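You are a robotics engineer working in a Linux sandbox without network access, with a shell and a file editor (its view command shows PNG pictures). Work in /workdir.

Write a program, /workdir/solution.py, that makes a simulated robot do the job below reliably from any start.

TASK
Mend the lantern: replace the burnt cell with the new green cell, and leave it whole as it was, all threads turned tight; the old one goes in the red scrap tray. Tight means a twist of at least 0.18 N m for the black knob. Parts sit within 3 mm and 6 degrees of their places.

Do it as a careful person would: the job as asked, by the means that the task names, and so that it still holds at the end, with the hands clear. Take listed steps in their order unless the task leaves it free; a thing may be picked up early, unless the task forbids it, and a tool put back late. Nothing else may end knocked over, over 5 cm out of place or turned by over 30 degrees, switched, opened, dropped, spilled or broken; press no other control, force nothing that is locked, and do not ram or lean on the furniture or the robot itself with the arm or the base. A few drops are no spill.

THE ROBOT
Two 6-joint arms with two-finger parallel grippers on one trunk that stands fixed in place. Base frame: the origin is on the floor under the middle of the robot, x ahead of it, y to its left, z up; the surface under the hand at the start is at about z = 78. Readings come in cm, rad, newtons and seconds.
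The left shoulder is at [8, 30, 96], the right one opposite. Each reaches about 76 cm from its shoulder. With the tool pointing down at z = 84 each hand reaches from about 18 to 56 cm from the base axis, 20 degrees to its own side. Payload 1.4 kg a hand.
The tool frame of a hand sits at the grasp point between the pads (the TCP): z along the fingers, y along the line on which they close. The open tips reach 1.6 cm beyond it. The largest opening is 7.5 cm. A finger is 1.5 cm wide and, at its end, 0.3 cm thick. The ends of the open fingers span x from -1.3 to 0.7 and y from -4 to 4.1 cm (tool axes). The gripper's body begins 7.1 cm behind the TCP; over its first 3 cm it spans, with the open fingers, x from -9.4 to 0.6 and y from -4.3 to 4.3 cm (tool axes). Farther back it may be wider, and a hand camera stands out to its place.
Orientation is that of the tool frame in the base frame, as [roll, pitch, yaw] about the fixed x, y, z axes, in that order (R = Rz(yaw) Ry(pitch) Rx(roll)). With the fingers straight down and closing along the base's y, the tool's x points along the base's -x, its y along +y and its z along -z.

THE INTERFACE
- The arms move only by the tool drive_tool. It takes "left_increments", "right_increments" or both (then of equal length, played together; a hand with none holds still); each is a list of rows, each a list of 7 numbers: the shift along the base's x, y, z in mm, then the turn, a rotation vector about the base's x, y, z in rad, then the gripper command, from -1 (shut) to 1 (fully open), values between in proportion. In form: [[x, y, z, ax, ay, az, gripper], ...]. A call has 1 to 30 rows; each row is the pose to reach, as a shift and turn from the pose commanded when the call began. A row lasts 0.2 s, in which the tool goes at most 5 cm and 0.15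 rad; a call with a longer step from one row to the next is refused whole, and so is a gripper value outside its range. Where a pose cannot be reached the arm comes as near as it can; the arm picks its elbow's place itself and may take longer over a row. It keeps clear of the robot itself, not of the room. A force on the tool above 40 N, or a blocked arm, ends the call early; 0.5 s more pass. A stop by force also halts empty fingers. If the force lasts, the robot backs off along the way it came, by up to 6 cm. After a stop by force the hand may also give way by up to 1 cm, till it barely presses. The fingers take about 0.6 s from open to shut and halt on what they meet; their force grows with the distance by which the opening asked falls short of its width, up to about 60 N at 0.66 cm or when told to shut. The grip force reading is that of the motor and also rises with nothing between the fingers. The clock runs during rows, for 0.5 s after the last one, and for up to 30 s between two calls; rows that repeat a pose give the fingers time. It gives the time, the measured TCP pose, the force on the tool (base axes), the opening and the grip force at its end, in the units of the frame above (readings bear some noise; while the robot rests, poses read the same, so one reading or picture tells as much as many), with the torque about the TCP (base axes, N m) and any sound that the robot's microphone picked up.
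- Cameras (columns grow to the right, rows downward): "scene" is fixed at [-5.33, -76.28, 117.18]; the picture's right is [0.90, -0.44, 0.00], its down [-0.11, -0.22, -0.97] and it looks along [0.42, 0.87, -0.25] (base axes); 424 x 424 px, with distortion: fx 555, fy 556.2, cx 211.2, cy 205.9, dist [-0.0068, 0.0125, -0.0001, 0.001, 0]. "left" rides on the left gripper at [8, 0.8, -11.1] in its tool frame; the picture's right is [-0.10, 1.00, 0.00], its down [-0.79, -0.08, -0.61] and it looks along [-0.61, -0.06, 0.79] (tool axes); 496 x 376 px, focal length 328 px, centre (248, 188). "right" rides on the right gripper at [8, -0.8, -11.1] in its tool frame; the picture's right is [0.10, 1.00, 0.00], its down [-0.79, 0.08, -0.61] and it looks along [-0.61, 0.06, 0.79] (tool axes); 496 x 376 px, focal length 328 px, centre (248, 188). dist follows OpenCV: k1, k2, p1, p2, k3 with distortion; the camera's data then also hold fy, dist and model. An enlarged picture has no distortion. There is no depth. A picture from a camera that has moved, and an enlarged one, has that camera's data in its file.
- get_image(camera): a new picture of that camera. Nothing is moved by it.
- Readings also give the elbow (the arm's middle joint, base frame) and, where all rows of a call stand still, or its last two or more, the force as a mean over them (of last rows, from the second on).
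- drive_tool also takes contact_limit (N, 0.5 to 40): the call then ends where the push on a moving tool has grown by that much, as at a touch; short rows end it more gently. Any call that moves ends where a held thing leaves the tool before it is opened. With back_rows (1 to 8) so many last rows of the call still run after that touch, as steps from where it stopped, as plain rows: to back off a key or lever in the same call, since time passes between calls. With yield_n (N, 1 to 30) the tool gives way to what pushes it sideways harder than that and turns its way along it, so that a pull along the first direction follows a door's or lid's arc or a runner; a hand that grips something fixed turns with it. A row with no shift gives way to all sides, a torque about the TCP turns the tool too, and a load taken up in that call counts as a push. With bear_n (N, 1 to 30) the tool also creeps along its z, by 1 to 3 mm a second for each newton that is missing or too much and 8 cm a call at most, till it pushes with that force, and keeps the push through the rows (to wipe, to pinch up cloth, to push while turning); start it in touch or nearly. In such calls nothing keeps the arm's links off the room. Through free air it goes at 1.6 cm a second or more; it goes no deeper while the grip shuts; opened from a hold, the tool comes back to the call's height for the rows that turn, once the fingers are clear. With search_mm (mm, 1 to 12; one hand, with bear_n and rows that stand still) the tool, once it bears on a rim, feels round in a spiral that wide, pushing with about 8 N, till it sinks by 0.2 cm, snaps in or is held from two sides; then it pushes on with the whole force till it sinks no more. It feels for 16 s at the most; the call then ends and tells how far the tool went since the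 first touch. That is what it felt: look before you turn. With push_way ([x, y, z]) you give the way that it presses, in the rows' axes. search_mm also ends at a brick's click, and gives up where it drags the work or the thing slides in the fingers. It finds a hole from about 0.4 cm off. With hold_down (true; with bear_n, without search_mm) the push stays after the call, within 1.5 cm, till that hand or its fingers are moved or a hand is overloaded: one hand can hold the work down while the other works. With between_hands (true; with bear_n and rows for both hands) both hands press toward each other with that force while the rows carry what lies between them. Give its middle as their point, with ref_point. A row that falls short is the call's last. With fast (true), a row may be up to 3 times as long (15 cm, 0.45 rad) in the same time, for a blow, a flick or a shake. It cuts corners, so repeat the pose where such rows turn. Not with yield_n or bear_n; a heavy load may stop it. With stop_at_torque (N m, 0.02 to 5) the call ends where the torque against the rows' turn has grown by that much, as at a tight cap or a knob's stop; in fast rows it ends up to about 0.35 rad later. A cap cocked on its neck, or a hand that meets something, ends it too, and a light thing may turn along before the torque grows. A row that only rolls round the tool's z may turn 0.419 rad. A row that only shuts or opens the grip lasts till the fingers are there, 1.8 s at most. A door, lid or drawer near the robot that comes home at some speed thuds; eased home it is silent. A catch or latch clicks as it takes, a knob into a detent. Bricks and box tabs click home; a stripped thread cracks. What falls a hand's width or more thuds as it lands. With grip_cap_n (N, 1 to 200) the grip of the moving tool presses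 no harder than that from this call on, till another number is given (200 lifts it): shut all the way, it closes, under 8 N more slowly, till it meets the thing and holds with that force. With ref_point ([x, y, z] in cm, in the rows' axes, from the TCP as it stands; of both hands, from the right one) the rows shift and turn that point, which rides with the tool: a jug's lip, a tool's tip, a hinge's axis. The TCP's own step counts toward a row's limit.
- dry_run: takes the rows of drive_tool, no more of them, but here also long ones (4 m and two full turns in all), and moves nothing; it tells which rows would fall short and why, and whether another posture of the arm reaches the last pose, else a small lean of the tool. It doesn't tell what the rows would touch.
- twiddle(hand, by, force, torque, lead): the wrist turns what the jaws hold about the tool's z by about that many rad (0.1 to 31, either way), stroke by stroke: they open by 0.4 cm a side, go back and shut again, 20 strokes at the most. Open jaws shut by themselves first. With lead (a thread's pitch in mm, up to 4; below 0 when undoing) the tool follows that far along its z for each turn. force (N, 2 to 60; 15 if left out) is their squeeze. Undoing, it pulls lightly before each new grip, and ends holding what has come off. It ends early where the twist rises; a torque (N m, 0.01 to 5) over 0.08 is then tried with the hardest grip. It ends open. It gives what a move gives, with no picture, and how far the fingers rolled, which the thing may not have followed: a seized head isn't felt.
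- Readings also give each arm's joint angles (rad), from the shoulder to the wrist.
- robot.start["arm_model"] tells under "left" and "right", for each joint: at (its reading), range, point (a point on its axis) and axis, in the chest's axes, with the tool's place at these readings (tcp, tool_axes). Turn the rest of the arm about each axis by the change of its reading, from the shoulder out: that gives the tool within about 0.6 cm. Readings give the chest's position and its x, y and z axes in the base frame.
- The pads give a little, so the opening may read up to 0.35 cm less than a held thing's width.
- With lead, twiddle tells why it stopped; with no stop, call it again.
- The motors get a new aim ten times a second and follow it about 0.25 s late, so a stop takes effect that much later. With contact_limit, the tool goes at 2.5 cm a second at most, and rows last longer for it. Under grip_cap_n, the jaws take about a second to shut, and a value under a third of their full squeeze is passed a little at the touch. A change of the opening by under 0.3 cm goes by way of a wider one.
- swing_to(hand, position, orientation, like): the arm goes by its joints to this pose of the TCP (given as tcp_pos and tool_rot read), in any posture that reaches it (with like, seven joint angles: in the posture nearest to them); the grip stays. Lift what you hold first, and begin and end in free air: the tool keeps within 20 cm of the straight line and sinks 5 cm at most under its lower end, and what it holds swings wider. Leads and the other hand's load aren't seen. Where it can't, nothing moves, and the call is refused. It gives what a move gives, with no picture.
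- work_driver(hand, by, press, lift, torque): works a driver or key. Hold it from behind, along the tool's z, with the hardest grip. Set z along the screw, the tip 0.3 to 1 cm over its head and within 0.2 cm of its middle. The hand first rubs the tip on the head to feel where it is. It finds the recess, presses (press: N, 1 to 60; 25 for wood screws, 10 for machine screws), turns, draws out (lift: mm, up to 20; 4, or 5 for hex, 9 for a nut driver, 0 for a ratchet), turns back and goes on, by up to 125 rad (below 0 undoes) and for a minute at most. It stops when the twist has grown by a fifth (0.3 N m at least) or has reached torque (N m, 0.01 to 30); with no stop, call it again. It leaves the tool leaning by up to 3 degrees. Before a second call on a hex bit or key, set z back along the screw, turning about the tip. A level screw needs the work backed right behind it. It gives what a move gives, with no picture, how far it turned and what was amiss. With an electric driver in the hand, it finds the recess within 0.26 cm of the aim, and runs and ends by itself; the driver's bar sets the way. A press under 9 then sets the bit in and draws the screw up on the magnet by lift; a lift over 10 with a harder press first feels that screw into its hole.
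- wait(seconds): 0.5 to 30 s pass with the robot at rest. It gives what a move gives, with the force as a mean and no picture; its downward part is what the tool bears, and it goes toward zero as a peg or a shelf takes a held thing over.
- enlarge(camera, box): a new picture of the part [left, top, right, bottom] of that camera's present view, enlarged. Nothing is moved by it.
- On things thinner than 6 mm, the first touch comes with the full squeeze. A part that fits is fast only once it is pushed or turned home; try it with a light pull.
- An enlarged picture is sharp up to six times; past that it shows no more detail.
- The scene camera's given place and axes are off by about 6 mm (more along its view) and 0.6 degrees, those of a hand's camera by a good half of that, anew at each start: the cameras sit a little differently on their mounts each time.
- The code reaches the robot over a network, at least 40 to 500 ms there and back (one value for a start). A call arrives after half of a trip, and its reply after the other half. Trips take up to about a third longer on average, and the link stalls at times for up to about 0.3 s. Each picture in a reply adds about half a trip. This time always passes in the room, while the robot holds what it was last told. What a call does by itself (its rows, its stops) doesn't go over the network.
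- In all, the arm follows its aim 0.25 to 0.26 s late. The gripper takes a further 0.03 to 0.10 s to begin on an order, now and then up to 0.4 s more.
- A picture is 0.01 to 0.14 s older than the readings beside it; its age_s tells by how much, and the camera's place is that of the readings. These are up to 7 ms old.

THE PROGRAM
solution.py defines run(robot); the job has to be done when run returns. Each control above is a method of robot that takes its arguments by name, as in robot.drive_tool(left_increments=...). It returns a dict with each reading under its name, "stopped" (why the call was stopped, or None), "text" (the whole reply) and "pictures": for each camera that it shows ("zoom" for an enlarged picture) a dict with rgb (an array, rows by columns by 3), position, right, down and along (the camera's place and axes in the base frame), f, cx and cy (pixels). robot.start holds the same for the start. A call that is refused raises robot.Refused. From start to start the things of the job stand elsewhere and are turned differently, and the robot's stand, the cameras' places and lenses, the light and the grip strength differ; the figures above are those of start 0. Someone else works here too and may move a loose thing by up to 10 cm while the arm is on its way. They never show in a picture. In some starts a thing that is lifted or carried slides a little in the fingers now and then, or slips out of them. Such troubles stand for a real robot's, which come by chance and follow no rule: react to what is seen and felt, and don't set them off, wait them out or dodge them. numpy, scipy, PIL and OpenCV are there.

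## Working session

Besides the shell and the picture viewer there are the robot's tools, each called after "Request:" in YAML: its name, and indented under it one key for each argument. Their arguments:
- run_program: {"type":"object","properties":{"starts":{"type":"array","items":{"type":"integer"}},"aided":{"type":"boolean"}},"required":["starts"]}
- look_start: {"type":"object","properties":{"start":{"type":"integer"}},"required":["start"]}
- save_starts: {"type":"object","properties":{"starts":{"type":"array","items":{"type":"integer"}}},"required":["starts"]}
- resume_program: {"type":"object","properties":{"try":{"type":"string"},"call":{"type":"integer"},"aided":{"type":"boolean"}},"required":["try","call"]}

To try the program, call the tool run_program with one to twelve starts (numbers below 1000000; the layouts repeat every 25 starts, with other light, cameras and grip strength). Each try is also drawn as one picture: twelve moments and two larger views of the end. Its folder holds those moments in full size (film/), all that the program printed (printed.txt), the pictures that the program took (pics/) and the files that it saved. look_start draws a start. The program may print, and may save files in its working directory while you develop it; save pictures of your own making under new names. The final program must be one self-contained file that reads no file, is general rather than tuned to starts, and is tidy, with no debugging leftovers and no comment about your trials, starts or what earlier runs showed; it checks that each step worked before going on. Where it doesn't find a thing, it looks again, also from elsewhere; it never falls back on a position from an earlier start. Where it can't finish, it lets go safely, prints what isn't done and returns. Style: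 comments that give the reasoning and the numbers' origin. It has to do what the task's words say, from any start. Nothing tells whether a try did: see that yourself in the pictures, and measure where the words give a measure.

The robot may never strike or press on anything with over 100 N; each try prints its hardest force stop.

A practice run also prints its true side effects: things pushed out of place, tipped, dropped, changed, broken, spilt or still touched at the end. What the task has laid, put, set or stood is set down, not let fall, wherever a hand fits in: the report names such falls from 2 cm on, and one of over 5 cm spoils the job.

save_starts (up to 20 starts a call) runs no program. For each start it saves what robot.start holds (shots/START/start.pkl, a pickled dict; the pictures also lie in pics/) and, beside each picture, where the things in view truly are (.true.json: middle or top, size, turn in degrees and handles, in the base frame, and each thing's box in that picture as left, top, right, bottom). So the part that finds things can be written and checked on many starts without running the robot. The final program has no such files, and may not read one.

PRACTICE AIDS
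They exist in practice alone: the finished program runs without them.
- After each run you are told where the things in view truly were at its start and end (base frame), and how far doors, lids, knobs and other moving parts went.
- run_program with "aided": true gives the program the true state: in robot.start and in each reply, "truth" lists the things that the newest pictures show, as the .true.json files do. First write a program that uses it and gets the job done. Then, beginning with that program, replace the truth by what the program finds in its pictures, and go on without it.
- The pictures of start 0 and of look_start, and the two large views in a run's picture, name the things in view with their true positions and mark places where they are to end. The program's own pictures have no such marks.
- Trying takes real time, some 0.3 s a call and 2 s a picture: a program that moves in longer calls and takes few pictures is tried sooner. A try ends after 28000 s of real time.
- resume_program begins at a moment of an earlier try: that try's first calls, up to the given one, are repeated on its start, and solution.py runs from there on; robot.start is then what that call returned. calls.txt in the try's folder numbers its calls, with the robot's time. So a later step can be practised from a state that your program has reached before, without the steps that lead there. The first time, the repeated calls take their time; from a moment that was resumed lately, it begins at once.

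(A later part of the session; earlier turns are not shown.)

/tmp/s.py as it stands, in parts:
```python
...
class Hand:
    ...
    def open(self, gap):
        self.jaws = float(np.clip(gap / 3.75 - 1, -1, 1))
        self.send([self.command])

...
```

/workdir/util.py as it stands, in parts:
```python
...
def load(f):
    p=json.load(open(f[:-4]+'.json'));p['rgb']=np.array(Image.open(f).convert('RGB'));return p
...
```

```bash
cd /workdir; cat src/arm.py
```

```text
from geo import *
from vis0 import *

DEG = np.pi / 180
REAL_JOINTS = [0, 1, 3, 4, 5, 6]


class Trouble(Exception):
    pass


class Chain:
    """The six real joints of an arm (the third of the seven listed never moves)."""

    def __init__(self, model, chest):
        real = REAL_JOINTS
        self.zero, self.range = (np.array(model[k])[real] for k in ("at", "range"))
        self.points = chest(np.array(model["point"])[real])
        self.axes = np.array([unit(chest.R @ a) for a in np.array(model["axis"])[real]])
        u, _, v = np.linalg.svd(np.array(model["tool_axes"]).T)
        self.tool = chest @ Pose(model["tcp"], u @ v)

    def forward(self, q):
        """Tool pose, Jacobian, and a point on each joint's axis."""
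        R, t, points, axes = np.eye(3), np.zeros(3), np.zeros((6, 3)), np.zeros((6, 3))
        for j in range(6):
            points[j], axes[j] = R @ self.points[j] + t, R @ self.axes[j]
            R = R @ rot(self.axes[j] * (q[j] - self.zero[j]))
            t = points[j] - R @ self.points[j]
        tool = Pose(t, R) @ self.tool
        return tool, np.vstack([np.cross(axes, tool.p - points).T, axes.T]), points

    def inverse(self, goal, q):
        """Joint angles near q for a pose, and by how much (about cm) they miss it."""
        weight = np.array([1, 1, 1, 20, 20, 20.0])
        for _ in range(30):
            tool, J, _ = self.forward(q)
            miss = np.r_[goal.p - tool.p, rotvec(goal.R @ tool.R.T)] * weight
            if np.linalg.norm(miss) < 1e-3:
                break
            J = J * weight[:, None]
            step = np.linalg.solve(J.T @ J + 0.05 * np.eye(6), J.T @ miss)
            q = np.clip(q + step * min(1, 0.4 / np.abs(step).max()), *self.range.T)
        return q, np.linalg.norm(miss)

    def loads(self, q, push):
        """Joint torques (N m) from the links' weight, and those it takes to push with the tool."""
        tool, J, p = self.forward(q)
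        centres = np.array([p[0], (p[1] + p[2]) / 2, (p[2] + p[3]) / 2, (p[3] + p[4]) / 2,
                            p[5], tool([-3.5, 0, -9])])
        kg = np.array([0, 1.4, 1.0, 0.45, 0.4, 0.6])
        moments = np.array([kg[j:] @ (centres[j:] - p[j]) for j in range(6)]) / 100
        return (np.cross(moments, -9.81 * UP) * J[3:].T).sum(1), J[:3].T @ push / 100


OFFSET, FLEX, BASE, MOUNT, SPOT = slice(0, 6), slice(6, 8), slice(8, 11), slice(11, 17), slice(17, 19)
ERROR_MEAN = np.r_[np.zeros(6), 0.05 * DEG, 1.4 * DEG, 0.5, 0.3 * DEG, 1.2 * DEG, np.zeros(8)]
ERROR_SPREAD = np.r_[np.array([0.01, 1.5, 1.5, 5, 3, 4]) * DEG, 0.1 * DEG, 0.6 * DEG,
                     1.5, DEG, DEG, 0.25, 0.25, 0.35, [0.4 * DEG] * 3, 50, 50]
PLAY = np.array([0.22, 0.05, 0.05, 0.1, 0.12, 0.12]) * DEG
STIFFNESS = np.array([80, 80, 80, 10, 10, 10.0])
FRICTION = np.array([8, 18, 18, 14, 14, 14]) * 1e-3
NO_PUSH = np.zeros(3)
FINGER = np.array([[0.3, 1.1, -1.8], [0.63, 0.18, 1.6], [0.38, 0, 1.6], [-0.82, -0.02, 1.38], [-3.7, 0.08, -2.2]])
BOARD_Z = 78.8


class Hand:
    def __init__(self, robot, side, start):
        self.robot, self.side = robot, side
        chest = Pose(start["chest position"], np.array(start["chest axes"]).T)
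        self.chain = Chain(start["arm_model"][side], chest)
        self.shoulder = self.chain.points[0]
        self.q = np.array(start[side + "_joint angles"])[REAL_JOINTS]
        self.errors, self.cov = ERROR_MEAN.copy(), np.diag(ERROR_SPREAD ** 2)
        self.drag = np.array([-FRICTION, FRICTION])
        self.way, self.slack, self.push, self.jaws = np.zeros(6), np.zeros(6), NO_PUSH, 1.0
        self.take(start)
        self.command = self.read
        self.wide = View(start["pictures"][side])
        self.bracket = self.read.inv() @ self.wide.read

    @property
    def eye(self):
        mount = self.errors[MOUNT]
        return self.bracket @ Pose(mount[:3], rot(mount[3:]))

    def take(self, reply):
        side = self.side
        self.reply, self.gap = reply, reply[side + "_finger_gap"]
        self.read = Pose(reply[side + "_tcp_pos"],
                         Rotation.from_euler("xyz", reply[side + "_tool_rot"]).as_matrix())
        q = self.chain.inverse(self.read, np.array(reply[side + "_joint angles"])[REAL_JOINTS])[0]
        self.slack = np.clip(self.slack + self.q - q, -PLAY, PLAY)
        self.q = q

    def base(self, errors):
        dz, *tilt = errors[BASE]
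        return Pose(UP * dz).turned(rot([*tilt, 0]), self.shoulder + UP * dz)

    def bend(self, q, push, errors):
        weight, pushing = self.chain.loads(q, push)
        return errors[OFFSET] + np.repeat(errors[FLEX], 3) * (weight - pushing)

    def tool(self, errors=None):
        errors = self.errors if errors is None else errors
        links = self.q + self.slack + self.bend(self.q, self.push, errors)
        return self.base(errors) @ self.chain.forward(links)[0]

    def motors(self, goal, q, push=NO_PUSH):
        miss = 0
        for _ in range(2):
            bend = self.bend(q, push, self.errors)
            links, miss = self.chain.inverse(self.base(self.errors).inv() @ goal, q + bend)
            q = links - bend
        spare = np.min([q - self.chain.range[:, 0], np.minimum(self.chain.range[:, 1], [9, 9, 9, 1.4, 9, 9]) - q]) - 10 * miss
        return q, spare

    def send(self, commands, fast=False, **options):
        rows, last, reach = [], self.command, 2.9 if fast else 0.97
        for goal in commands:
            steps = max(np.linalg.norm(goal.p - last.p) / 5, np.linalg.norm(rotvec(goal.R @ last.R.T)) / 0.15)
            n = int(steps / reach) + 1
            rows += [last.toward(goal, (k + 1) / n) for k in range(n)]
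            last = goal
        for first in range(0, len(rows), 30):
            part, origin = rows[first:first + 30], self.command
            increments = [[*map(float, (r.p - origin.p) * 10), *map(float, rotvec(r.R @ origin.R.T)), self.jaws]
                          for r in part]
            if fast:
                options["fast"] = True
            self.take(self.robot.drive_tool(**{self.side + "_increments": increments}, **options))
            self.command = part[-1]
            if self.reply["stopped"]:
                self.command = self.read
                return False
        return True

    def follow(self, goals, push=NO_PUSH, rest=2, fast=False):
        before = self.q
        q, commands = self.q + self.slack, []
        for goal in goals:
            ahead, spare = self.motors(goal, q, push)
            if spare < -3:
                raise Trouble(f'the {self.side} arm cannot reach {goal.p.round(1)}')
            self.way = np.where(np.abs(ahead - q) > 5e-4, np.sign(ahead - q), self.way)
            q = ahead
            aim = q + self.way * PLAY + np.where(self.way > 0, self.drag[1], self.drag[0]) * np.abs(self.way)
            aim = aim + self.chain.loads(q, push)[1] / STIFFNESS
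            commands.append(self.chain.forward(aim)[0])
        self.push = push
        done = self.send(commands + commands[-1:] * rest, fast)
        if done and not push.any():
            for j in np.flatnonzero((self.q - before) * self.way > 0.003):
                k = int(self.way[j] > 0)
                self.drag[k, j] += 0.6 * np.clip(aim[j] - self.q[j] - self.drag[k, j], -0.006, 0.006)
            self.drag = np.clip(self.drag, [-1.7 * FRICTION, 0.3 * FRICTION], [-0.3 * FRICTION, 1.7 * FRICTION])
        log('follow', self, goal=goal, aim=aim, before=before, want=q)
        return done

    def go(self, goal, step=3.0, **options):
        here = self.tool()
        n = int(max(np.linalg.norm(goal.p - here.p) / step, np.linalg.norm(rotvec(goal.R @ here.R.T)) / 0.11)) + 1
        shares = np.arange(1, n + 1) / n
        if n > 2:
            shares = np.r_[shares[:-1], 1 - 0.4 / n, 1 - 0.1 / n, 1]
        return self.follow([here.toward(goal, s) for s in shares], **options)

    def settle(self, goal, within=0.12, tries=3):
        for _ in range(tries):
            if np.linalg.norm(self.tool().p - goal.p) < within and np.linalg.norm(rotvec(goal.R @ self.tool().R.T)) < DEG:
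                break
            self.go(goal, 1.5)

    def open(self, gap):
        self.jaws = float(np.clip(gap / 3.75 - 1, -1, 1))
        self.send([self.command])

    def shut(self, force):
        self.jaws = -1.0
        self.send([self.command], grip_cap_n=force)

    def camera(self, view, errors=None):
        errors = self.errors if errors is None else errors
        mount = errors[MOUNT]
        return self.tool(errors) @ self.read.inv() @ view.read @ Pose(mount[:3], rot(mount[3:]))

    def look(self, at=None, radius=None):
        if at is None:
            self.shot = self.robot.get_image(camera=self.side)
            picture = self.shot["pictures"][self.side]
        else:
            self.wide.pose = self.tool() @ self.eye
            u, v = self.wide.project(at)
            w, h = self.wide.w, self.wide.h
            share = np.clip(2 * radius * self.wide.f[0] / np.linalg.norm(at - self.wide.pose.p) / h, 1 / 6, 1)
            left, top = np.clip(u - w * share / 2, 0, w * (1 - share)), np.clip(v - h * share / 2, 0, h * (1 - share))
            self.shot = self.robot.enlarge(camera=self.side, box=[int(left), int(top), int(left + w * share), int(top + h * share)])
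            picture = self.shot["pictures"]["zoom"]
        view = View(picture)
        view.pose = self.camera(view)
        tool, g = self.tool(), self.gap / 2
        for side in (-1, 1):
            outline = np.array([(0.8, g - 0.15, 1.8), (-1, g - 0.15, 1.6), (0.8, g + 0.4, 1.8), (0.9, g - 0.2, -6), (0.9, g + 3.2, -6), (-9, g - 0.2, -6)])
            cv2.fillConvexPoly(view.hidden, cv2.convexHull(view.project(tool(outline * [1, side, 1])).round().astype(np.int32)), 1)
        front = [(x, y, -6) for x in (0.9, -9.4) for y in (-7, 7)]
        cv2.fillConvexPoly(view.hidden, cv2.convexHull(view.project(tool(front)).round().astype(np.int32)), 1)
        log('look', self, pic=picture, pose=view.pose)
        return view

    def learn(self, miss, rounds=2):
        """Iterated Kalman update; miss(errors) is a residual in units of its own spread."""
        x, prior = self.errors.copy(), self.errors
        for _ in range(rounds):
            r = miss(x)
            J = np.array([miss(x + e * 1e-4) - r for e in np.eye(len(x))]).T / 1e-4
            gain = self.cov @ J.T @ np.linalg.inv(J @ self.cov @ J.T + np.eye(len(r)))
            x = prior - gain @ (r + J @ (prior - x))
        self.errors, self.cov = x, self.cov - gain @ J @ self.cov

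    def learn_mount(self, view):
        points, ways = [], []
        for side in (-1, 1):
            corners = (FINGER + [0, self.gap / 2, 0]) * [1, side, 1]
            for a, b, n in zip(corners, corners[1:], (12, 3, 6, 12)):
                points.append(np.linspace(a, b, n + 2)[1:-1])
                ways.append(np.tile(unit(a - b) * side, (n, 1)))
        points, ways = np.vstack(points), np.vstack(ways)
        nominal = self.read.inv() @ view.read

        def pixels(mount, X=points):
            return view.project(X, nominal @ Pose(mount[:3], rot(mount[3:])))

        mount, prior = self.errors[MOUNT].copy(), np.diag(ERROR_SPREAD[MOUNT] ** -2.0)
        for reach in (16, 12, 8, 5, 3, 2):
            uv = pixels(mount)
            normals = (pixels(mount, points + ways * 0.01) - uv)[:, ::-1] * [1, -1]
            normals /= np.linalg.norm(normals, axis=1)[:, None]
            offsets, strength = seek(view, uv, normals, np.full(len(uv), "dark"), reach)
            J = np.array([((pixels(mount + e * 1e-4) - uv) * normals).sum(1) / 1e-4 for e in np.eye(6)]).T
            step = np.zeros(6)
            for scale in (reach, reach / 2, max(0.5, reach / 4)):
                weight = np.clip((strength - 0.03) / 0.08, 0, 1) / (1 + ((offsets - J @ step) / scale) ** 2) ** 2
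                step = np.linalg.solve(J.T @ (J * weight[:, None]) + prior, J.T @ (weight * offsets) - prior @ mount)
            mount += step
        good = (np.abs(offsets - J @ step) < 0.7) & (strength > 0.08)
        if min(part.mean() for part in np.split(good, 2)) < 0.55:
            return False
        self.learn(lambda x: ((pixels(x[MOUNT]) - uv) * normals).sum(1)[good] - offsets[good])
        return True

    def learn_upright(self, view, pose, height=9.0):
        seen = view.pose.inv() @ pose

        def miss(x):
            found = self.camera(view, x) @ seen
            return np.r_[(found([0, 0, height]) - at(x[SPOT], BOARD_Z + height)) / 0.1, found.axis[:2] / (0.3 * DEG)]

        self.learn(miss)
        view.pose = self.camera(view)
        return view.pose @ seen

    def forget_spot(self, spread):
        self.cov[SPOT, SPOT] += np.eye(2) * spread ** 2

    def aimed(self, point, yaw, lean, pinch=(0, 0, 0), about=None):
        """Tool pose with `pinch` at a point; yaw counts from the direction away from the shoulder."""
        R = turn(heading((point if about is None else about) - self.shoulder) + yaw) @ rot([0, -lean * DEG, 0]) @ np.diag([-1.0, 1, -1])
        return Pose(point - R @ pinch, R)

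    def pinching(self, point, yaw, lean, ahead=0.4):
        """Tool pose for an upright round thing: the fingertips' lowest corner is level with `point` on its axis."""
        pose = self.aimed(point, yaw, lean, (0.5, 0, 1.6))
        return pose.shifted(-np.cross(pose.R[:, 1], UP) * ahead)
```

```bash
cd /workdir; cat src/ex1.py; echo ------; cat src/devlog.py; echo -----; cat build.py; echo -----; cat util.py; echo ----; cat mock.py; echo ---; cat mont.py sn.sh
```

```text
BODY=[(0,.05,3.66,3.66,'green'),(.05,.6,3.66,3.0,'green'),(.6,4.8,3,3,'green')]
SLEEVE=[(4.8,7.35,3,3,'green')]
GLOBE=[(7.35,11.8,2.7,2.7,None)]
HAT=[(11.8,11.85,3.5,3.5,'green'),(11.85,12.7,3.5,1.19,'green'),(12.7,13.8,1.19,1.19,'green')]
def KNOB(d,m='dark'): return [(13.8+d,15.2+d,1.38,1.38,m),(15.2+d,15.5+d,1.38,.3,m)]
PINCH=np.array([-.45,0,.4])
class Job:
    def __init__(s,robot):
        s.robot=robot;s.h=Hand(robot,'left',robot.start);s.rise=0;s.ztip=13.4
    def checkpoint(s,name):
        def plain(x):
            if isinstance(x,(Pose,Chain,Hand,Job)): return (type(x).__name__,{k:plain(v) for k,v in x.__dict__.items() if k not in('robot','reply','shot','wide')})
            return x
        pickle.dump(plain(s),open(f'cp_{name}.pkl','wb'));note('CHECKPOINT',name,s.h.reply['t'])
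    def see(s,shape,window=0,sig=(1,4),learn=True,height=9):
        h=s.h;v=h.look();p=s.L
        for w in([window,15] if window>30 else [window]):
            b,res=fit(v,[(shape,p)],[0],window=w,sig=sig,reaches=(14,12,10,8,6,4,3,2.5,2.5) if window else (10,8,6,4,3,2.5));p=b[0][1]
        pre=p
        if res['share']<.4: raise Trouble('lost')
        if res['share']>.5:
            if learn: p=h.learn_upright(v,p,height)
            s.L=p
        note('see',round(res['share'],2),res['n'],round(res['rms'],2),'pre',pre([0,0,14.6]),np.degrees(pre.axis[:2]),'post',p([0,0,14.6]),np.degrees(p.axis[:2]),tru(h,'knob','body','hat'))
        return v
    def view_from(s,point,yaw,lean,d):
        h=s.h;R=h.aimed(point,yaw,lean).R
        h.go(Pose(point-R@(h.eye.p+h.eye.axis*d),R),3.5,rest=1)
    def begin(s):
        h=s.h;v=h.look();note('mount',h.learn_mount(v),h.errors[MOUNT])
        L=np.array(T(s.robot.start,'lantern body')['centre']);s.L=Pose(at(L,78.8));h.errors[SPOT]=L[:2]
        h.go(h.aimed(h.tool().p+[-4,0,11],0,15));h.look()
        h.go(h.aimed(np.array([29,24,104.]),-10,10));h.look()
        for y,l,d in[(0,20,32),(-45,25,28),(0,3,28),(45,25,28),(0,30,26)]:
            s.view_from(s.L([0,0,8.5]),y,l,d);s.see(BODY+SLEEVE+GLOBE+HAT+KNOB(0),70 if d==32 else 40,(2,8))
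        note('errors',np.degrees(h.errors[:8]),h.errors[8],np.degrees(h.errors[9:11]),h.errors[11:14])
        best=(0,0)
        for lean in(15,20,25,30,35):
            span=100
            for sg in(-1,1):
                q=h.q
                for y in range(0,105,5):
                    q,sp=h.motors(h.aimed(s.L([0,0,15.6]),sg*y,lean,PINCH),q)
                    if sp<.1: span=min(span,y-5);break
            if span>best[0]+5:best=(span,lean)
        s.span,s.lean=best;note('span',best)
    def G(s,yaw,dz=0): return s.h.pinching(s.L([0,0,s.ztip+s.rise])+UP*dz,yaw,s.lean)
    def arc(s,a,b,step,**kw):
        n=int(abs(b-a)/step)+1;f=np.r_[0,np.arange(1,n)/n,1-.3/n,1]
        return s.h.follow([s.G(a+(b-a)*k) for k in f],**kw)
    def undo(s):
        h=s.h;sp=s.span
        h.go(s.G(0,4));s.see(BODY+SLEEVE+GLOBE+HAT+KNOB(0),20);h.go(s.G(0),1.5);s.see(BODY+SLEEVE+GLOBE+HAT+KNOB(0),20);s.arc(0,-sp,7.5);turns=0
        for i in range(40):
            h.forget_spot(.3);s.see(BODY+SLEEVE+GLOBE+HAT+KNOB(s.rise,None),20)
            k,b=T(h.shot,'knob'),T(h.shot,'hat')
            if k and b: s.rise=k['centre'][2]-b['centre'][2]-2
            h.settle(s.G(-sp),tries=2)
            h.shut(60 if i==0 else 25)
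            push=-UP*(20 if i==0 else 6)
            if i==0:h.follow([s.G(-sp)],push)
            s.arc(-sp,sp,6,push=push,rest=1);turns+=sp/180
            h.follow([s.G(sp)],rest=0)
            if turns>4:
                h.go(s.G(sp,.7));h.look();k,b=T(h.shot,'knob'),T(h.shot,'hat');note('lift',turns,tru(h,'knob','body','hat'))
                if k['centre'][2]-b['centre'][2]-2>s.rise+.35: s.yaw=sp;note('FREE',turns);return
                h.go(s.G(sp))
            h.open(5.5)
            if turns>3: s.ztip=14.0
            s.arc(sp,-sp,12,fast=True)
    def spy(s,z):
        r=s.r;r.look();r.look(s.L([0,0,z]),5)
    def park(s,lift,drop,dx,dy,lean,ztip):
        h=s.h;top=s.L([0,0,ztip]);up=top+UP*lift
        h.go(h.pinching(top+UP*1,0,lean),.5);h.go(h.pinching(up,0,lean),1);h.look();h.look(s.L([0,0,14]),4);note(tru(h,'knob','body','hat','globe','tower','cell'));s.spy(ztip+lift-2)
        p=up+[dx,dy,0];h.go(h.pinching(p,0,lean),2);low=p-UP*(lift+drop)
        h.go(h.pinching(low+UP*1,0,lean),2);h.look();h.go(h.pinching(low-UP*.1,0,lean),.4);h.open(7.5);h.look();h.look(low,4);note(tru(h,'knob','body','hat','globe','tower','cell'))
        h.go(h.pinching(low+UP*6,0,lean),2);h.look();h.look(low,4);h.go(h.pinching(at(p,97),0,25))
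    def pick(s,shape,ztip,lean,force):
        h=s.h;h.go(h.pinching(s.L([0,0,18])-[3,0,0],0,lean));h.forget_spot(.5);s.see(shape,20);h.look(s.L([0,0,11]),5)
        h.go(h.pinching(s.L([0,0,16]),0,lean));h.go(h.pinching(s.L([0,0,ztip]),0,lean),1.5);s.see(shape,10,learn=False);h.settle(h.pinching(s.L([0,0,ztip]),0,lean));h.shut(force);h.look()
    def strip(s,apart):
        h=s.h;h.go(s.G(s.yaw,2.5),1);s.ztip+=2.5;s.arc(s.yaw,0,7);s.ztip-=1.5
        r=s.r=Hand(s.robot,'right',s.robot.start);p=s.L([0,0,17]);R=r.aimed(p,0,68).R
        r.go(r.aimed(r.tool().p+[-4,0,8],0,30));r.go(Pose(p-R@(r.eye.p+r.eye.axis*36),R))
        s.park(2,14.8+s.rise,-3,30,max(25,s.lean),s.ztip+s.rise);s.checkpoint('knob')
        s.pick(BODY+SLEEVE+GLOBE+HAT,12.9,25,15);s.park(5,11.5,-3,22,25,12.9);s.checkpoint('hat')
        if apart:
            s.pick(BODY+SLEEVE+GLOBE,10,25,10);s.park(8.5,7.6,5,16,25,10)
            s.pick(BODY+SLEEVE,10,25,20);s.park(11.5,4.8,-3,11,25,10)
        else:
            s.pick(BODY+SLEEVE+GLOBE,5.6,32,20);s.park(11.5,4.8,-3,12,32,5.6)
        s.checkpoint('open')
        for y,l,d in[(0,20,27),(0,0,27),(-55,10,27),(55,10,27)]:
            s.view_from(s.L([0,0,9]),y,l,d);h.look();h.look(s.L([0,0,5.5]),4.5);note(tru(h,'knob','body','hat','globe','tower','cell'))
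def limits(robot):
    h=Hand(robot,'left',robot.start);h.go(h.aimed(h.tool().p+[-4,0,11],0,15))
    def goq(q):
        q0=h.q.copy();n=int(np.abs(q-q0).max()/.25)+1;h.send([h.chain.forward(q0+(q-q0)*(k+1)/n)[0] for k in range(n)]+[h.chain.forward(q)[0]]*2,fast=True)
    goq(np.array([-.3,.1,1.2,1.2,1.57,0]))
    for j5 in(1.57,1.25,.95,1.9):
        for j6 in(-2,-1.5,-1,-.5,0,.5,1,1.5,2)[::1 if j5 in(1.57,.95) else -1]:
            q=np.array([-.3,.1,1.2,1.53,j5,j6]);goq(q);note('lim',j5,j6,h.q[3].round(3),((q-h.q)*1e3).round(0),h.reply['text'].count('reach'))
def run(robot):
    c=T(robot.start,'green cell');L=T(robot.start,'lantern body')['centre']
    if L[1]==25: return limits(robot)
    j=Job(robot);t=time.time();j.begin();j.checkpoint('begun');j.undo();j.checkpoint('free');j.strip(L[1]==20);print(time.time()-t)
------
import pickle, time
np.set_printoptions(precision=2,suppress=True,linewidth=220)
LOG=[]
def log(kind,h,**kw):
    r={k:v for k,v in h.reply.items() if k not in('pictures','arm_model')}
    d=dict(kind=kind,side=h.side,r=r,q=h.q.copy(),slack=h.slack.copy(),way=h.way.copy(),push=h.push,errors=h.errors.copy(),drag=h.drag.copy(),tool=h.tool(),**kw)
    d={k:((v.p,v.R) if isinstance(v,Pose) else v) for k,v in d.items()}
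    if kind=='look': d['truth']=h.shot.get('truth');d['keys']=list(h.shot)
    if 'pic' in d: d['pic']={k:v for k,v in d['pic'].items() if k!='rgb'}
    with open('log.pkl','ab') as f: pickle.dump(d,f)
    if kind=='follow':
        T=h.tool();g=kw['goal']
        note('   mv t',r['t'],'at',T.p,'err',T.p-g.p,np.degrees(rotvec(T.R@g.R.T)).round(1),'e',((kw['aim']-h.q)*1e3).round(0),'F',r.get(h.side+'_mean force',r[h.side+'_wrist_force']),r[h.side+'_ft_torque'],'gap',h.gap,r['stopped'] or '',[x for x in r['text'].split('\n') if not x.startswith(('left_','right_','chest','t:','left joints'))] or '')
def note(*a):
    with open('notes.txt','a') as f: print(*a,file=f)
def tru(h,*names):
    return ' | '.join(f"{t['name']} {t.get('centre')} {t.get('yaw')} {t.get('tilt')}" for t in h.shot.get('truth',[]) if any(n in t['name'] for n in names) and 'centre' in t)
def T(r,name):
    return ([t for t in r['truth'] if name in t['name']]+[None])[0]
-----
import sys,re
out=''
for f in sys.argv[1:]:
    s=open('src/'+f+'.py').read()
    s=re.sub(r'^from (geo|vis0|vision|arm|devlog|parts|job) import \*\n','',s,flags=re.M)
    out+=s.strip('\n')+'\n\n\n'
open('solution.py','w').write(out.rstrip('\n')+'\n')
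-----
import sys,json,glob,pickle,numpy as np
sys.path.insert(0,'/workdir/src')
from PIL import Image
from mont import mont
np.set_printoptions(precision=2,suppress=True,linewidth=200)
def load(f):
    p=json.load(open(f[:-4]+'.json'));p['rgb']=np.array(Image.open(f).convert('RGB'));return p
def logs(d):
    out=[]
    with open(d+'/log.pkl','rb') as f:
        while True:
            try: out.append(pickle.load(f))
            except EOFError: return out
def looks(d,side='left'):
    """(file, log entry) of each picture the program took"""
    fs=sorted(f for f in glob.glob(d+'/pics/*.png') if not f.split('/')[-1].startswith('000'))
    L=[e for e in logs(d) if e['kind']=='look']
    assert len(fs)==len(L),(len(fs),len(L))
    return {int(f.split('/')[-1].split('_')[0]):(f,e) for f,e in zip(fs,L)}
def view(fe):
    import cv2
    from vision import View,Pose
    f,e=fe;v=View(load(f));v.pose=Pose(*e['pose']);tool=Pose(*e['tool']);g=e['r'][e['side']+'_finger_gap']/2
    for side in (-1, 1):
        o=np.array([(0.8, g - 0.15, 1.8), (-1, g - 0.15, 1.6), (0.8, g + 0.4, 1.8), (0.9, g - 0.2, -6), (0.9, g + 3.2, -6), (-9, g - 0.2, -6)])
        cv2.fillConvexPoly(v.covered, cv2.convexHull(v.project(tool(o*[1, side, 1])).round().astype(np.int32)), 1)
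    cv2.fillConvexPoly(v.covered, cv2.convexHull(v.project(tool([(x, y, -6) for x in (0.9, -9.4) for y in (-7, 7)])).round().astype(np.int32)), 1)
    v.tool=tool;return v
def draw(v,things,scale=1,circles=()):
    import cv2
    im=cv2.resize(np.clip(v.rgb*1.2,0,255).astype(np.uint8),None,fx=scale,fy=scale,interpolation=cv2.INTER_CUBIC)
    for t in things:
        if not any(c.look for c in t.cones): continue
        lk,uv,ways,_=pix(v,t,[o for o in things if o is not t])
        if not len(uv): continue
        off,st=v.edges(uv,ways,lk,2.5)
        for u,g in zip(uv,(np.abs(off)<1.3)&(st>.07)): cv2.circle(im,tuple(((u+.5)*scale-.5).round().astype(int).tolist()),1,(255,255,0) if g else (255,0,0),-1)
    for pose,r,z in circles:
        a=np.linspace(0,6.283,48)
        for u in v.project(pose(np.c_[r*np.cos(a),r*np.sin(a),0*a+z])): cv2.circle(im,tuple(((u+.5)*scale-.5).round().astype(int).tolist()),1,(255,0,255),-1)
    return im

def pix(v,t,others=()):
    p,n,lk=v.outline(t,others,True);w=(n@v.pose.R)[:,:2];f=np.linalg.norm(w,axis=1)
    return lk,v.project(p),w/f[:,None],v.f[0]/((p-v.pose.p)@v.pose.axis)/f
----
"""kinematic stand-in that only catches crashes"""
import sys,os,pickle,copy,numpy as np,importlib.util
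from scipy.spatial.transform import Rotation as Ro
class Mock:
    class Refused(Exception):pass
    def __init__(s,st):
        s.start=pickle.load(open(f'/workdir/shots/{st}/start.pkl','rb'))
        import json,glob
        s.start['truth']=json.load(open(glob.glob(f'/workdir/shots/{st}/pics/*scene.true.json')[0]))['things']
        s.r={k:v for k,v in s.start.items() if k not in('pictures','arm_model')};s.r['text']='';s.r['stopped']=None;s.M={}
        for h in('left','right'):
            p,R=s.pose(h);c=s.start['pictures'][h];s.M[h]=(R.T@(c['position']-p),R.T@np.array([c['right'],c['down'],c['along']]).T)
    def pose(s,h): return np.array(s.r[h+'_tcp_pos']),Ro.from_euler('xyz',s.r[h+'_tool_rot']).as_matrix()
    def drive_tool(s,**kw):
        s.r=dict(s.r)
        for h in('left','right'):
            rows=kw.get(h+'_increments')
            if rows:
                a=np.array([[0]*7]+rows);k=3 if kw.get('fast') else 1
                assert len(rows)<=30 and np.linalg.norm(np.diff(a[:,:3],axis=0),axis=1).max()<=50*k
                Rs=Ro.from_rotvec(a[:,3:6]);assert (Rs[1:]*Rs[:-1].inv()).magnitude().max()<=.15*k
                p,R=s.pose(h);s.r[h+'_tcp_pos']=p+a[-1,:3]/10;s.r[h+'_tool_rot']=(Rs[-1]*Ro.from_matrix(R)).as_euler('xyz');s.r[h+'_finger_gap']=max(2.7,(a[-1,6]+1)*3.75);s.r['t']+=len(rows)*.2+.7
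        return s.r
    def get_image(s,camera):
        c=dict(s.start['pictures'][camera])
        if camera!='scene':
            p,R=s.pose(camera);A=R@s.M[camera][1];c.update(position=p+R@s.M[camera][0],right=A[:,0],down=A[:,1],along=A[:,2])
        return dict(pictures={camera:c},truth=s.start['truth'])
    def enlarge(s,camera,box):
        assert box[0]>=0 and box[1]>=0 and box[2]<=496 and box[3]<=376
        r=s.get_image(camera);return dict(r,pictures=dict(zoom=r['pictures'][camera]))
if __name__=='__main__':
    os.makedirs('/tmp/mock',exist_ok=True);os.chdir('/tmp/mock');os.system('rm -f *')
    import runpy;m=Mock(int(sys.argv[1]));runpy.run_path(''+(sys.argv[2] if len(sys.argv)>2 else "/workdir/solution.py")+'')['run'](m);print('t',m.r['t'])
---
import sys
from PIL import Image, ImageDraw
def mont(files,out,cols=3,scale=1.0,label=True):
    ims=[Image.open(f).convert('RGB') if isinstance(f,str) else Image.fromarray(f) for f in files]
    ims=[i.resize((int(i.width*scale),int(i.height*scale)),Image.LANCZOS) for i in ims]
    w=max(i.width for i in ims);h=max(i.height for i in ims)
    rows=(len(ims)+cols-1)//cols
    W=Image.new('RGB',(w*cols,h*rows))
    d=ImageDraw.Draw(W)
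    for j,im in enumerate(ims):
        W.paste(im,(w*(j%cols),h*(j//cols)))
        if label and isinstance(files[j],str): d.text((w*(j%cols)+3,h*(j//cols)+2),'/'.join(files[j].split('/')[-3:])[-40:],fill=(255,255,0))
    W.save(out)
if __name__=='__main__':
    mont(sys.argv[4:],sys.argv[1],int(sys.argv[2]),float(sys.argv[3]))
sed "s/\[''\]//; s/black knob/K/g; s/lantern body/B/g; s/lantern hat/H/g; s/lantern globe/G/; s/light tower/T/; s/green cell/gc/g; s/burnt cell/bc/; s/\.0 / /g; s/, / /g; s/  */ /g"
```

```bash
cd /workdir; cat src/vis0.py; ls runs | tail -30; ls runs/013_start0 | head -30; ls runs/013_start0/pics | wc -l; cat shots/0/*.true.json | head -120; ls shots/0
```

```text
from geo import *
class View:
    def __init__(s,pic,pose=None):
        s.rgb=np.asarray(pic['rgb']).astype(np.float32)
        u,_,v=np.linalg.svd(np.array([pic['right'],pic['down'],pic['along']],float).T)
        s.read=Pose(pic['position'],u@v);s.pose=pose or s.read
        s.f=np.array([pic['f'],pic.get('fy',pic['f'])]);s.c=np.array([pic['cx'],pic['cy']],float)-0.5
        s.h,s.w=s.rgb.shape[:2]
        if 'dist' in pic:
            K=np.array([[s.f[0],0,s.c[0]],[0,s.f[1],s.c[1]],[0,0,1]]);s.rgb=cv2.undistort(s.rgb,K,np.array(pic['dist'],float))
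        s.hidden=np.zeros((s.h,s.w),np.uint8)
        b=cv2.GaussianBlur(s.rgb,(0,0),0.8);R,G,B=b[...,0],b[...,1],b[...,2];lum=b.mean(2)
        s.maps={'green':(G-(R+B)/2)/(lum+15),'dark':-0.45*np.log(b.max(2)+12)}
        s.soft=cv2.GaussianBlur(s.rgb,(0,0),0.5)
    def project(s,X,pose=None):
        pose=pose or s.pose;x=(np.asarray(X)-pose.p)@pose.R
        return x[...,:2]/np.maximum(x[...,2:],1e-3)*s.f+s.c
    def ray(s,uv):
        uv=np.asarray(uv,float);d=np.concatenate([(uv-s.c)/s.f,np.ones(uv.shape[:-1]+(1,))],-1)
        return d@s.pose.R.T
    def on_plane(s,uv,z):
        d=s.ray(uv);return s.pose.p+d*((z-s.pose.p[2])/d[...,2:])
    def sample(s,img,uv):
        uv=np.asarray(uv,np.float32)
        return cv2.remap(img,uv[...,0],uv[...,1],cv2.INTER_LINEAR,borderMode=cv2.BORDER_REPLICATE)
# solids: (z0,z1,r0,r1,material)
def blocked(solids,pose,eye,X,shrink=0.0):
    inv=pose.inv();c=inv(eye);d=inv(X)-c;hit=np.zeros(len(X),bool)
    dz=np.where(np.abs(d[:,2])<1e-6,1e-6,d[:,2])
    for z0,z1,r0,r1,_ in solids:
        ta,tb=(z0+shrink-c[2])/dz,(z1-shrink-c[2])/dz
        lo,hi=np.maximum(np.minimum(ta,tb),0),np.minimum(np.maximum(ta,tb),1)
        k=(r1-r0)/(z1-z0);ra=r0-shrink+k*(c[2]-z0);rb=k*d[:,2]
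        A=d[:,0]**2+d[:,1]**2-rb**2;B=c[0]*d[:,0]+c[1]*d[:,1]-ra*rb;C=c[0]**2+c[1]**2-ra**2
        mid=np.clip(-B/np.where(np.abs(A)<1e-9,1e-9,A),lo,np.maximum(lo,hi))
        hit|=(lo<hi)&(np.min([A*t*t+2*B*t+C for t in(lo,hi,mid)],0)<0)
    return hit
def outline(view,bodies,k,step=0.25):
    """samples on the silhouette of body k"""
    solids,pose=bodies[k];eye=view.pose.p;c=pose.inv()(eye)
    X=[];T=[];O=[];M=[];I=[]
    for i,(z0,z1,r0,r1,m) in enumerate(solids):
        if m is None: continue
        for e,(r,z) in enumerate(((r0,z0),(r1,z1))):
            a=np.linspace(0,2*np.pi,max(12,int(2*np.pi*r/step)),endpoint=False)
            rad=np.c_[np.cos(a),np.sin(a),0*a]
            X.append(rad*r+[0,0,z]);T.append(np.c_[-np.sin(a),np.cos(a),0*a]);O.append(rad);M+=[m]*len(a);I+=[i*3+e]*len(a)
        dist=np.hypot(c[0],c[1]);rc=r0+(r1-r0)*(c[2]-z0)/(z1-z0)
        if abs(rc)<dist and z1-z0>step:
            for sg in(-1,1):
                a=np.arctan2(c[1],c[0])+sg*np.arccos(rc/dist);rad=np.array([np.cos(a),np.sin(a),0])
                n=int((z1-z0)/step);t=((np.arange(n)+.5)/n)[:,None]
                p0,p1=rad*r0+[0,0,z0],rad*r1+[0,0,z1]
                X.append(p0+(p1-p0)*t);T.append(np.tile(unit(p1-p0),(n,1)));O.append(np.tile(rad,(n,1)));M+=[m]*n;I+=[i*3+2]*n
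    X=pose(np.vstack(X));T=np.vstack(T)@pose.R.T;O=np.vstack(O)@pose.R.T;M=np.array(M);I=np.array(I)
    N=np.cross(X-eye,T);N/=np.linalg.norm(N,axis=1)[:,None];N*=np.sign((N*O).sum(1))[:,None]
    keep=np.ones(len(X),bool);out=X+N*0.02;far=X+N*0.12;far=eye+(far-eye)*3
    for so,po in bodies:
        keep&=~blocked(so,po,eye,out)
        for m in set(M):
            same=[x for x in so if x[4]==m];sel=keep&(M==m)
            if same and sel.any(): keep[sel]=~blocked(same,po,eye,far[sel])
    uv=view.project(X);n=(N@view.pose.R)[:,:2];n/=np.linalg.norm(n,axis=1)[:,None]
    keep&=(uv[:,0]>3)&(uv[:,0]<view.w-4)&(uv[:,1]>3)&(uv[:,1]<view.h-4)
    iu=np.clip(uv,0,[view.w-1,view.h-1]).round().astype(int);keep&=view.hidden[iu[:,1],iu[:,0]]==0
    return X[keep],N[keep],uv[keep],n[keep],M[keep],I[keep]
def seek(view,uv,n,M,reach):
    s=np.arange(-reach-2,reach+2.01,0.5);t=n[:,::-1]*[1,-1]
    off=np.zeros(len(uv));strength=np.zeros(len(uv))
    for m in set(M):
        k=M==m;P=uv[k,None]+s[None,:,None]*n[k,None]
        def slope(img):
            v=sum(view.sample(img,P+d*t[k,None]) for d in(-1.5,0,1.5))/3
            return v[:,:-4]-v[:,4:]
        g=slope(view.maps[m]);ss=s[2:-2]
        j=np.argmax(np.minimum(g,.25+.2*g)*np.exp(-.5*(ss/reach)**2),1);rows=np.arange(len(j))
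        l=np.linalg.norm(slope(view.soft),axis=2)
        j2=np.clip(np.argmax(np.where(np.abs(ss[None]-ss[j][:,None])<=1.5,l,0),1),1,len(ss)-2);a,b,c=l[rows,j2-1],l[rows,j2],l[rows,j2+1]
        off[k]=ss[j2]+.5*np.clip((a-c)/np.minimum(2*(a-2*b+c),-1e-6),-1,1);strength[k]=g[rows,j]
    return off,strength
def coarse(view,bodies,ks,window):
    S=[outline(view,bodies,k,.35) for k in ks];uv,n,M=[np.concatenate([x[i] for x in S]) for i in(2,3,4)]
    st=max(1,int(window/25));g=np.arange(-int(window),int(window)+1,st);du,dv=np.meshgrid(g,g);score=np.zeros(du.shape)
    for m in set(M):
        b=cv2.GaussianBlur(view.maps[m],(0,0),max(1.5,st*1.2));sc=max(1.5,st*1.2)*2.5/8
        G=np.pad(np.dstack([cv2.Sobel(b,-1,1,0),cv2.Sobel(b,-1,0,1)])*sc*(view.hidden==0)[...,None],((g[-1]+2-g[0],)*2,(g[-1]+2-g[0],)*2,(0,0)))
        for (u,v),nn in zip(uv[M==m].round().astype(int)+g[-1]+2-g[0],n[M==m]):
            p=G[v+g[0]:v+g[-1]+1:st,u+g[0]:u+g[-1]+1:st]
            score+=np.clip(-(p@nn)-.7*np.abs(p@[nn[1],-nn[0]]),0,.2)
    score*=np.exp(-.15*(du**2+dv**2)/window**2)
    j=np.unravel_index(np.argmax(score),score.shape)
    return np.array([du[j],dv[j]],float),score[j]/max(len(uv),1)/.2
def fit(view,bodies,ks,window=0,sig=(1.0,4.0),reaches=(10,8,6,4,3,2.5,2.5)):
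    bodies=list(bodies);X=np.vstack([outline(view,bodies,k)[0] for k in ks]);cen=X.mean(0)
    def move(R,about,t=0):
        for k in ks: bodies[k]=(bodies[k][0],bodies[k][1].turned(R,about).shifted(t))
    if window:
        d,sc=coarse(view,bodies,ks,window);u=view.project(cen)
        R=rot(swing(unit(view.ray(u)),unit(view.ray(u+d))));move(R,view.pose.p);cen=view.pose.p+R@(cen-view.pose.p)
    e1,e2=across(bodies[ks[0]][1].axis);x=np.zeros(5);P=np.diag(1/np.array([sig[0]]*3+[np.radians(sig[1])]*2)**2)
    for reach in reaches:
        S=[outline(view,bodies,k) for k in ks];X,N,uv,n,M,I=[np.concatenate(z) for z in zip(*S)]
        off,st=seek(view,uv,n,M,reach)
        px=view.f[0]/((X-view.pose.p)@view.pose.axis)*np.linalg.norm(X-view.pose.p,axis=1)/((X-view.pose.p)@view.pose.axis)
        px=view.f[0]/((X-view.pose.p)@view.pose.axis)/np.linalg.norm((N@view.pose.R)[:,:2],axis=1)
        J=np.c_[N,(np.cross(e1,X-cen)*N).sum(1),(np.cross(e2,X-cen)*N).sum(1)]*px[:,None]
        w0=np.clip((st-.03)/.08,0,1);d=np.zeros(5)
        for sc in(reach,reach/2,max(.6,reach/4),max(.5,reach/5)):
            r=off-J@d;w=w0/(1+(r/sc)**2)**2/4
            H=J.T@(J*w[:,None])+P;d=np.linalg.solve(H,J.T@(w*off)-P@x)
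        x+=d;move(rot(e1*d[3]+e2*d[4]),cen,d[:3]);cen=cen+d[:3]
    r=off-J@d;good=(np.abs(r)<1.2)&(w0>.5)
    return bodies,dict(share=good.mean(),n=len(r),rms=np.sqrt(np.mean(r[good]**2)),sd=np.sqrt(np.diag(np.linalg.inv(H))),uv=uv,nn=n,off=off,good=good,I=I,r=r/px,K=np.concatenate([[k]*len(s[0]) for k,s in zip(ks,S)]),J=J,w=w,px=px,N=N,X=X)
def draw(view,res,scale=2):
    im=cv2.resize(np.clip(view.rgb*1.3,0,255).astype(np.uint8),None,fx=scale,fy=scale,interpolation=cv2.INTER_CUBIC)
    for u,g in zip(res['uv'],res['good']): cv2.circle(im,tuple(((u+.5)*scale-.5).round().astype(int).tolist()),1,(255,255,0) if g else (255,0,0),-1)
    return im
002_start1
004_start14
005_start0
006_start3
007_start13
008_start3
009_start3
010_start0
010_start1
010_start2
010_start8
012_start0
012_start1
012_start3
012_start5
013_start0
013_start1
013_start3
013_start5
014_start0
014_start3
015_start0
015_start13
015_start3
calls.txt
cp_begun.pkl
cp_free.pkl
cp_hat.pkl
cp_knob.pkl
cp_open.pkl
film
film.png
log.pkl
notes.txt
pics
printed.txt
solution.py
146
pics
start.pklcat: 'shots/0/*.true.json': No such file or directory
```

```bash
cd /workdir; ls shots/0/pics; python3 -c "
import json
d=json.load(open('shots/0/pics/000_scene.true.json'))
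print(d.keys())
for t in d['things']: print(t)
"; cat runs/013_start0/printed.txt | head -60
```

```text
000_left.json
000_left.png
000_left.true.json
000_right.json
000_right.png
000_right.true.json
000_scene.json
000_scene.png
000_scene.true.json
dict_keys(['time_s', 'things'])
{'name': 'green cell', 'centre': [31.6, -0.4, 82.0], 'size': [1.8, 1.8, 6.5], 'yaw': 160.0, 'tilt': 0, 'foot_top_z': [78.8, 85.3], 'box': [206, 269, 219, 310]}
{'name': 'light tower', 'centre': [43.5, 15.0, 86.9], 'size': [6.0, 6.0, 6.6], 'yaw': -90.0, 'tilt': 0, 'foot_top_z': [83.6, 90.2], 'box': [216, 213, 248, 248]}
{'name': 'lantern globe', 'centre': [43.5, 15.0, 88.5], 'size': [5.4, 5.4, 4.2], 'yaw': -90.0, 'tilt': 0, 'foot_top_z': [86.4, 90.6], 'box': [218, 212, 246, 233]}
{'name': 'lantern hat', 'centre': [43.5, 15.0, 91.4], 'size': [7.0, 7.0, 2.3], 'yaw': -90.0, 'tilt': 0, 'foot_top_z': [90.3, 92.6], 'box': [214, 199, 250, 213]}
{'name': 'black knob', 'centre': [43.5, 15.0, 93.4], 'size': [2.8, 2.8, 1.7], 'yaw': -90.0, 'tilt': 0, 'foot_top_z': [92.6, 94.3], 'box': [224, 188, 239, 200]}
{'name': 'red scrap tray', 'top': [42.5, -13.5, 79.2], 'size': [10.8, 11.8], 'yaw': -90.0}
{'name': 'lantern body', 'centre': [43.5, 15.0, 86.2], 'size': [7.2, 7.2, 14.8], 'yaw': -90.0, 'tilt': 0, 'foot_top_z': [78.8, 93.6], 'box': [214, 244, 250, 273]}
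{'name': 'grey rework board', 'centre': [42.5, 15.0, 79.5], 'size': [76.0, 24.0, 3.0], 'yaw': -90.0, 'tilt': 0, 'foot_top_z': [78.0, 81.0], 'box': [113, 216, 421, 379]}
{'name': 'battery lead', 'centre': [42.5, -45.6, 79.0], 'moves': 'turns', 'axis': [-0.13, 0.14, 0.98], 'pivot': [43.0, -45.5, 79.0], 'now': -0.0, 'shut_open': [0.0, 110.0]}
{'name': 'battery lead', 'centre': [43.4, -45.8, 79.1], 'moves': 'turns', 'axis': [-0.72, -0.69, -0.1], 'pivot': [43.7, -46.2, 79.2], 'now': 0.0, 'shut_open': [0.0, 110.0]}
{'name': 'red scrap tray', 'centre': [42.5, -13.5, 80.5], 'size': [12.0, 13.0, 3.5], 'yaw': -90.0, 'tilt': 0, 'foot_top_z': [78.8, 82.3], 'box': [260, 284, 374, 350]}
{'name': 'battery lead', 'centre': [41.9, -46.1, 78.9], 'moves': 'turns', 'axis': [-0.29, -0.01, 0.96], 'pivot': [42.0, -45.7, 78.9], 'now': 0.0, 'shut_open': [0.0, 110.0]}
{'name': 'battery lead', 'centre': [43.8, -46.6, 79.3], 'moves': 'turns', 'axis': [-0.24, 0.11, 0.96], 'pivot': [43.8, -47.1, 79.3], 'now': 0.0, 'shut_open': [0.0, 110.0]}
{'name': 'driver board', 'centre': [41.2, -48.2, 78.6], 'moves': 'turns', 'axis': [-0.32, -0.94, -0.11], 'pivot': [41.7, -46.6, 78.8], 'now': -0.0, 'shut_open': [0.0, 170.0]}
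{'name': 'battery', 'centre': [43.7, -50.4, 79.3], 'size': [1.8, 1.8, 6.5], 'yaw': 174.0, 'tilt': 90, 'foot_top_z': [78.4, 80.2]}
{'name': 'battery', 'centre': [50.1, -48.0, 79.3], 'size': [1.8, 1.8, 6.5], 'yaw': 3.0, 'tilt': 90, 'foot_top_z': [78.4, 80.2]}
1105.1851053237915
```

View /workdir/runs/013_start0/film.png

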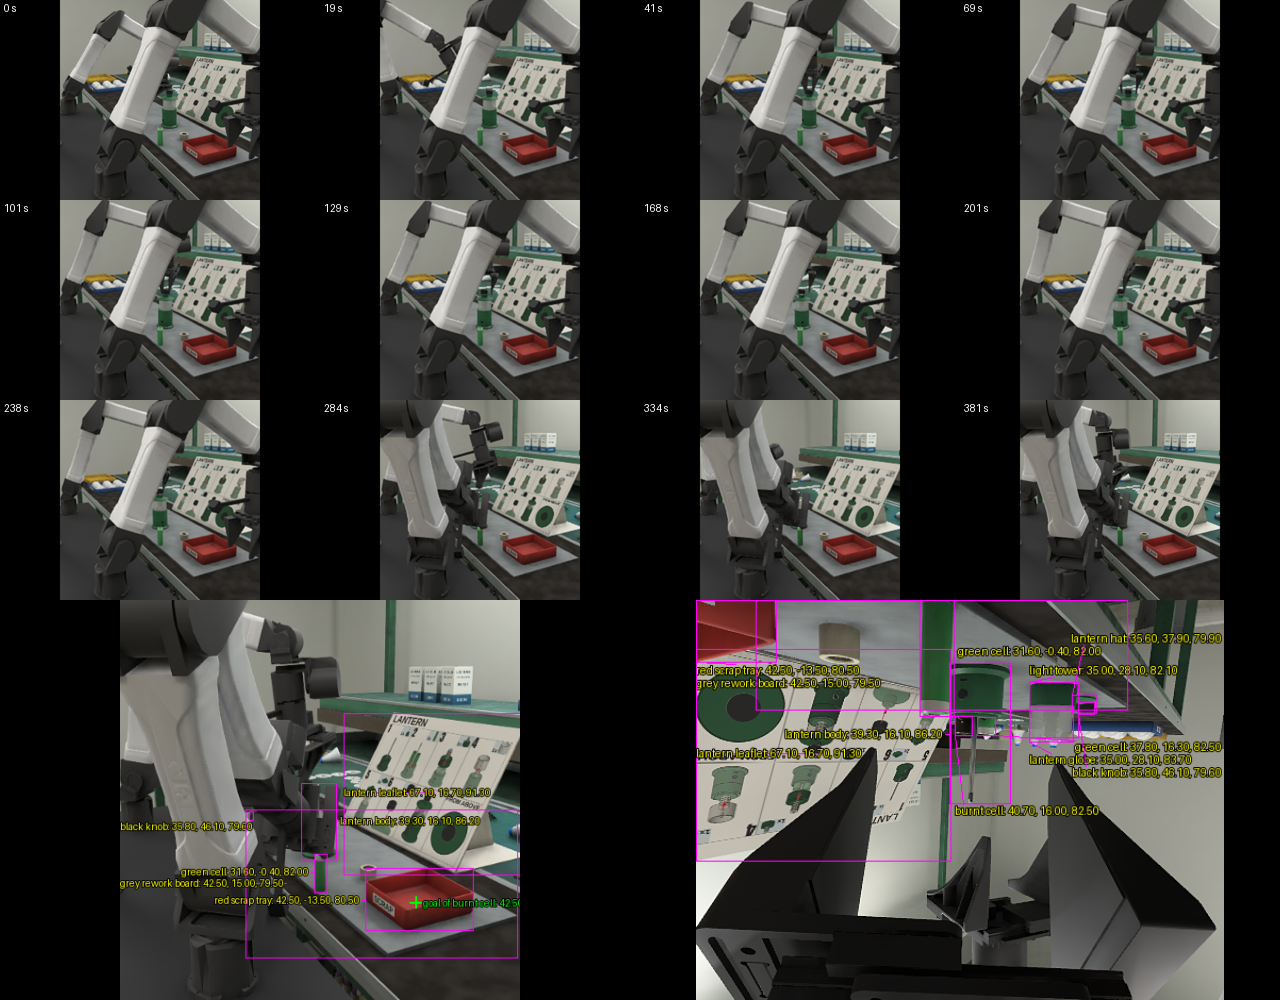

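```bash
cd /workdir; ls runs/013_start3/pics/*.png | tail -12; f=$(ls runs/013_start3/pics/*.png | tail -8); python3 mont.py m.png 4 0.8 $f; ls runs/012_start1/pics/*.png | head -12; python3 mont.py m1.png 3 0.9 $(ls runs/015_start13/pics/*.png | tail -n +4 | head -6)
```

```text
runs/013_start3/pics/263_left.png
runs/013_start3/pics/264_zoom.png
runs/013_start3/pics/266_left.png
runs/013_start3/pics/267_zoom.png
runs/013_start3/pics/270_left.png
runs/013_start3/pics/271_zoom.png
runs/013_start3/pics/273_left.png
runs/013_start3/pics/274_zoom.png
runs/013_start3/pics/276_left.png
runs/013_start3/pics/277_zoom.png
runs/013_start3/pics/279_left.png
runs/013_start3/pics/280_zoom.png
runs/012_start1/pics/000_left.png
runs/012_start1/pics/000_right.png
runs/012_start1/pics/000_scene.png
runs/012_start1/pics/001_left.png
runs/012_start1/pics/003_left.png
runs/012_start1/pics/006_left.png
runs/012_start1/pics/008_left.png
runs/012_start1/pics/011_left.png
runs/012_start1/pics/013_left.png
runs/012_start1/pics/016_left.png
runs/012_start1/pics/018_left.png
runs/012_start1/pics/021_left.png
```

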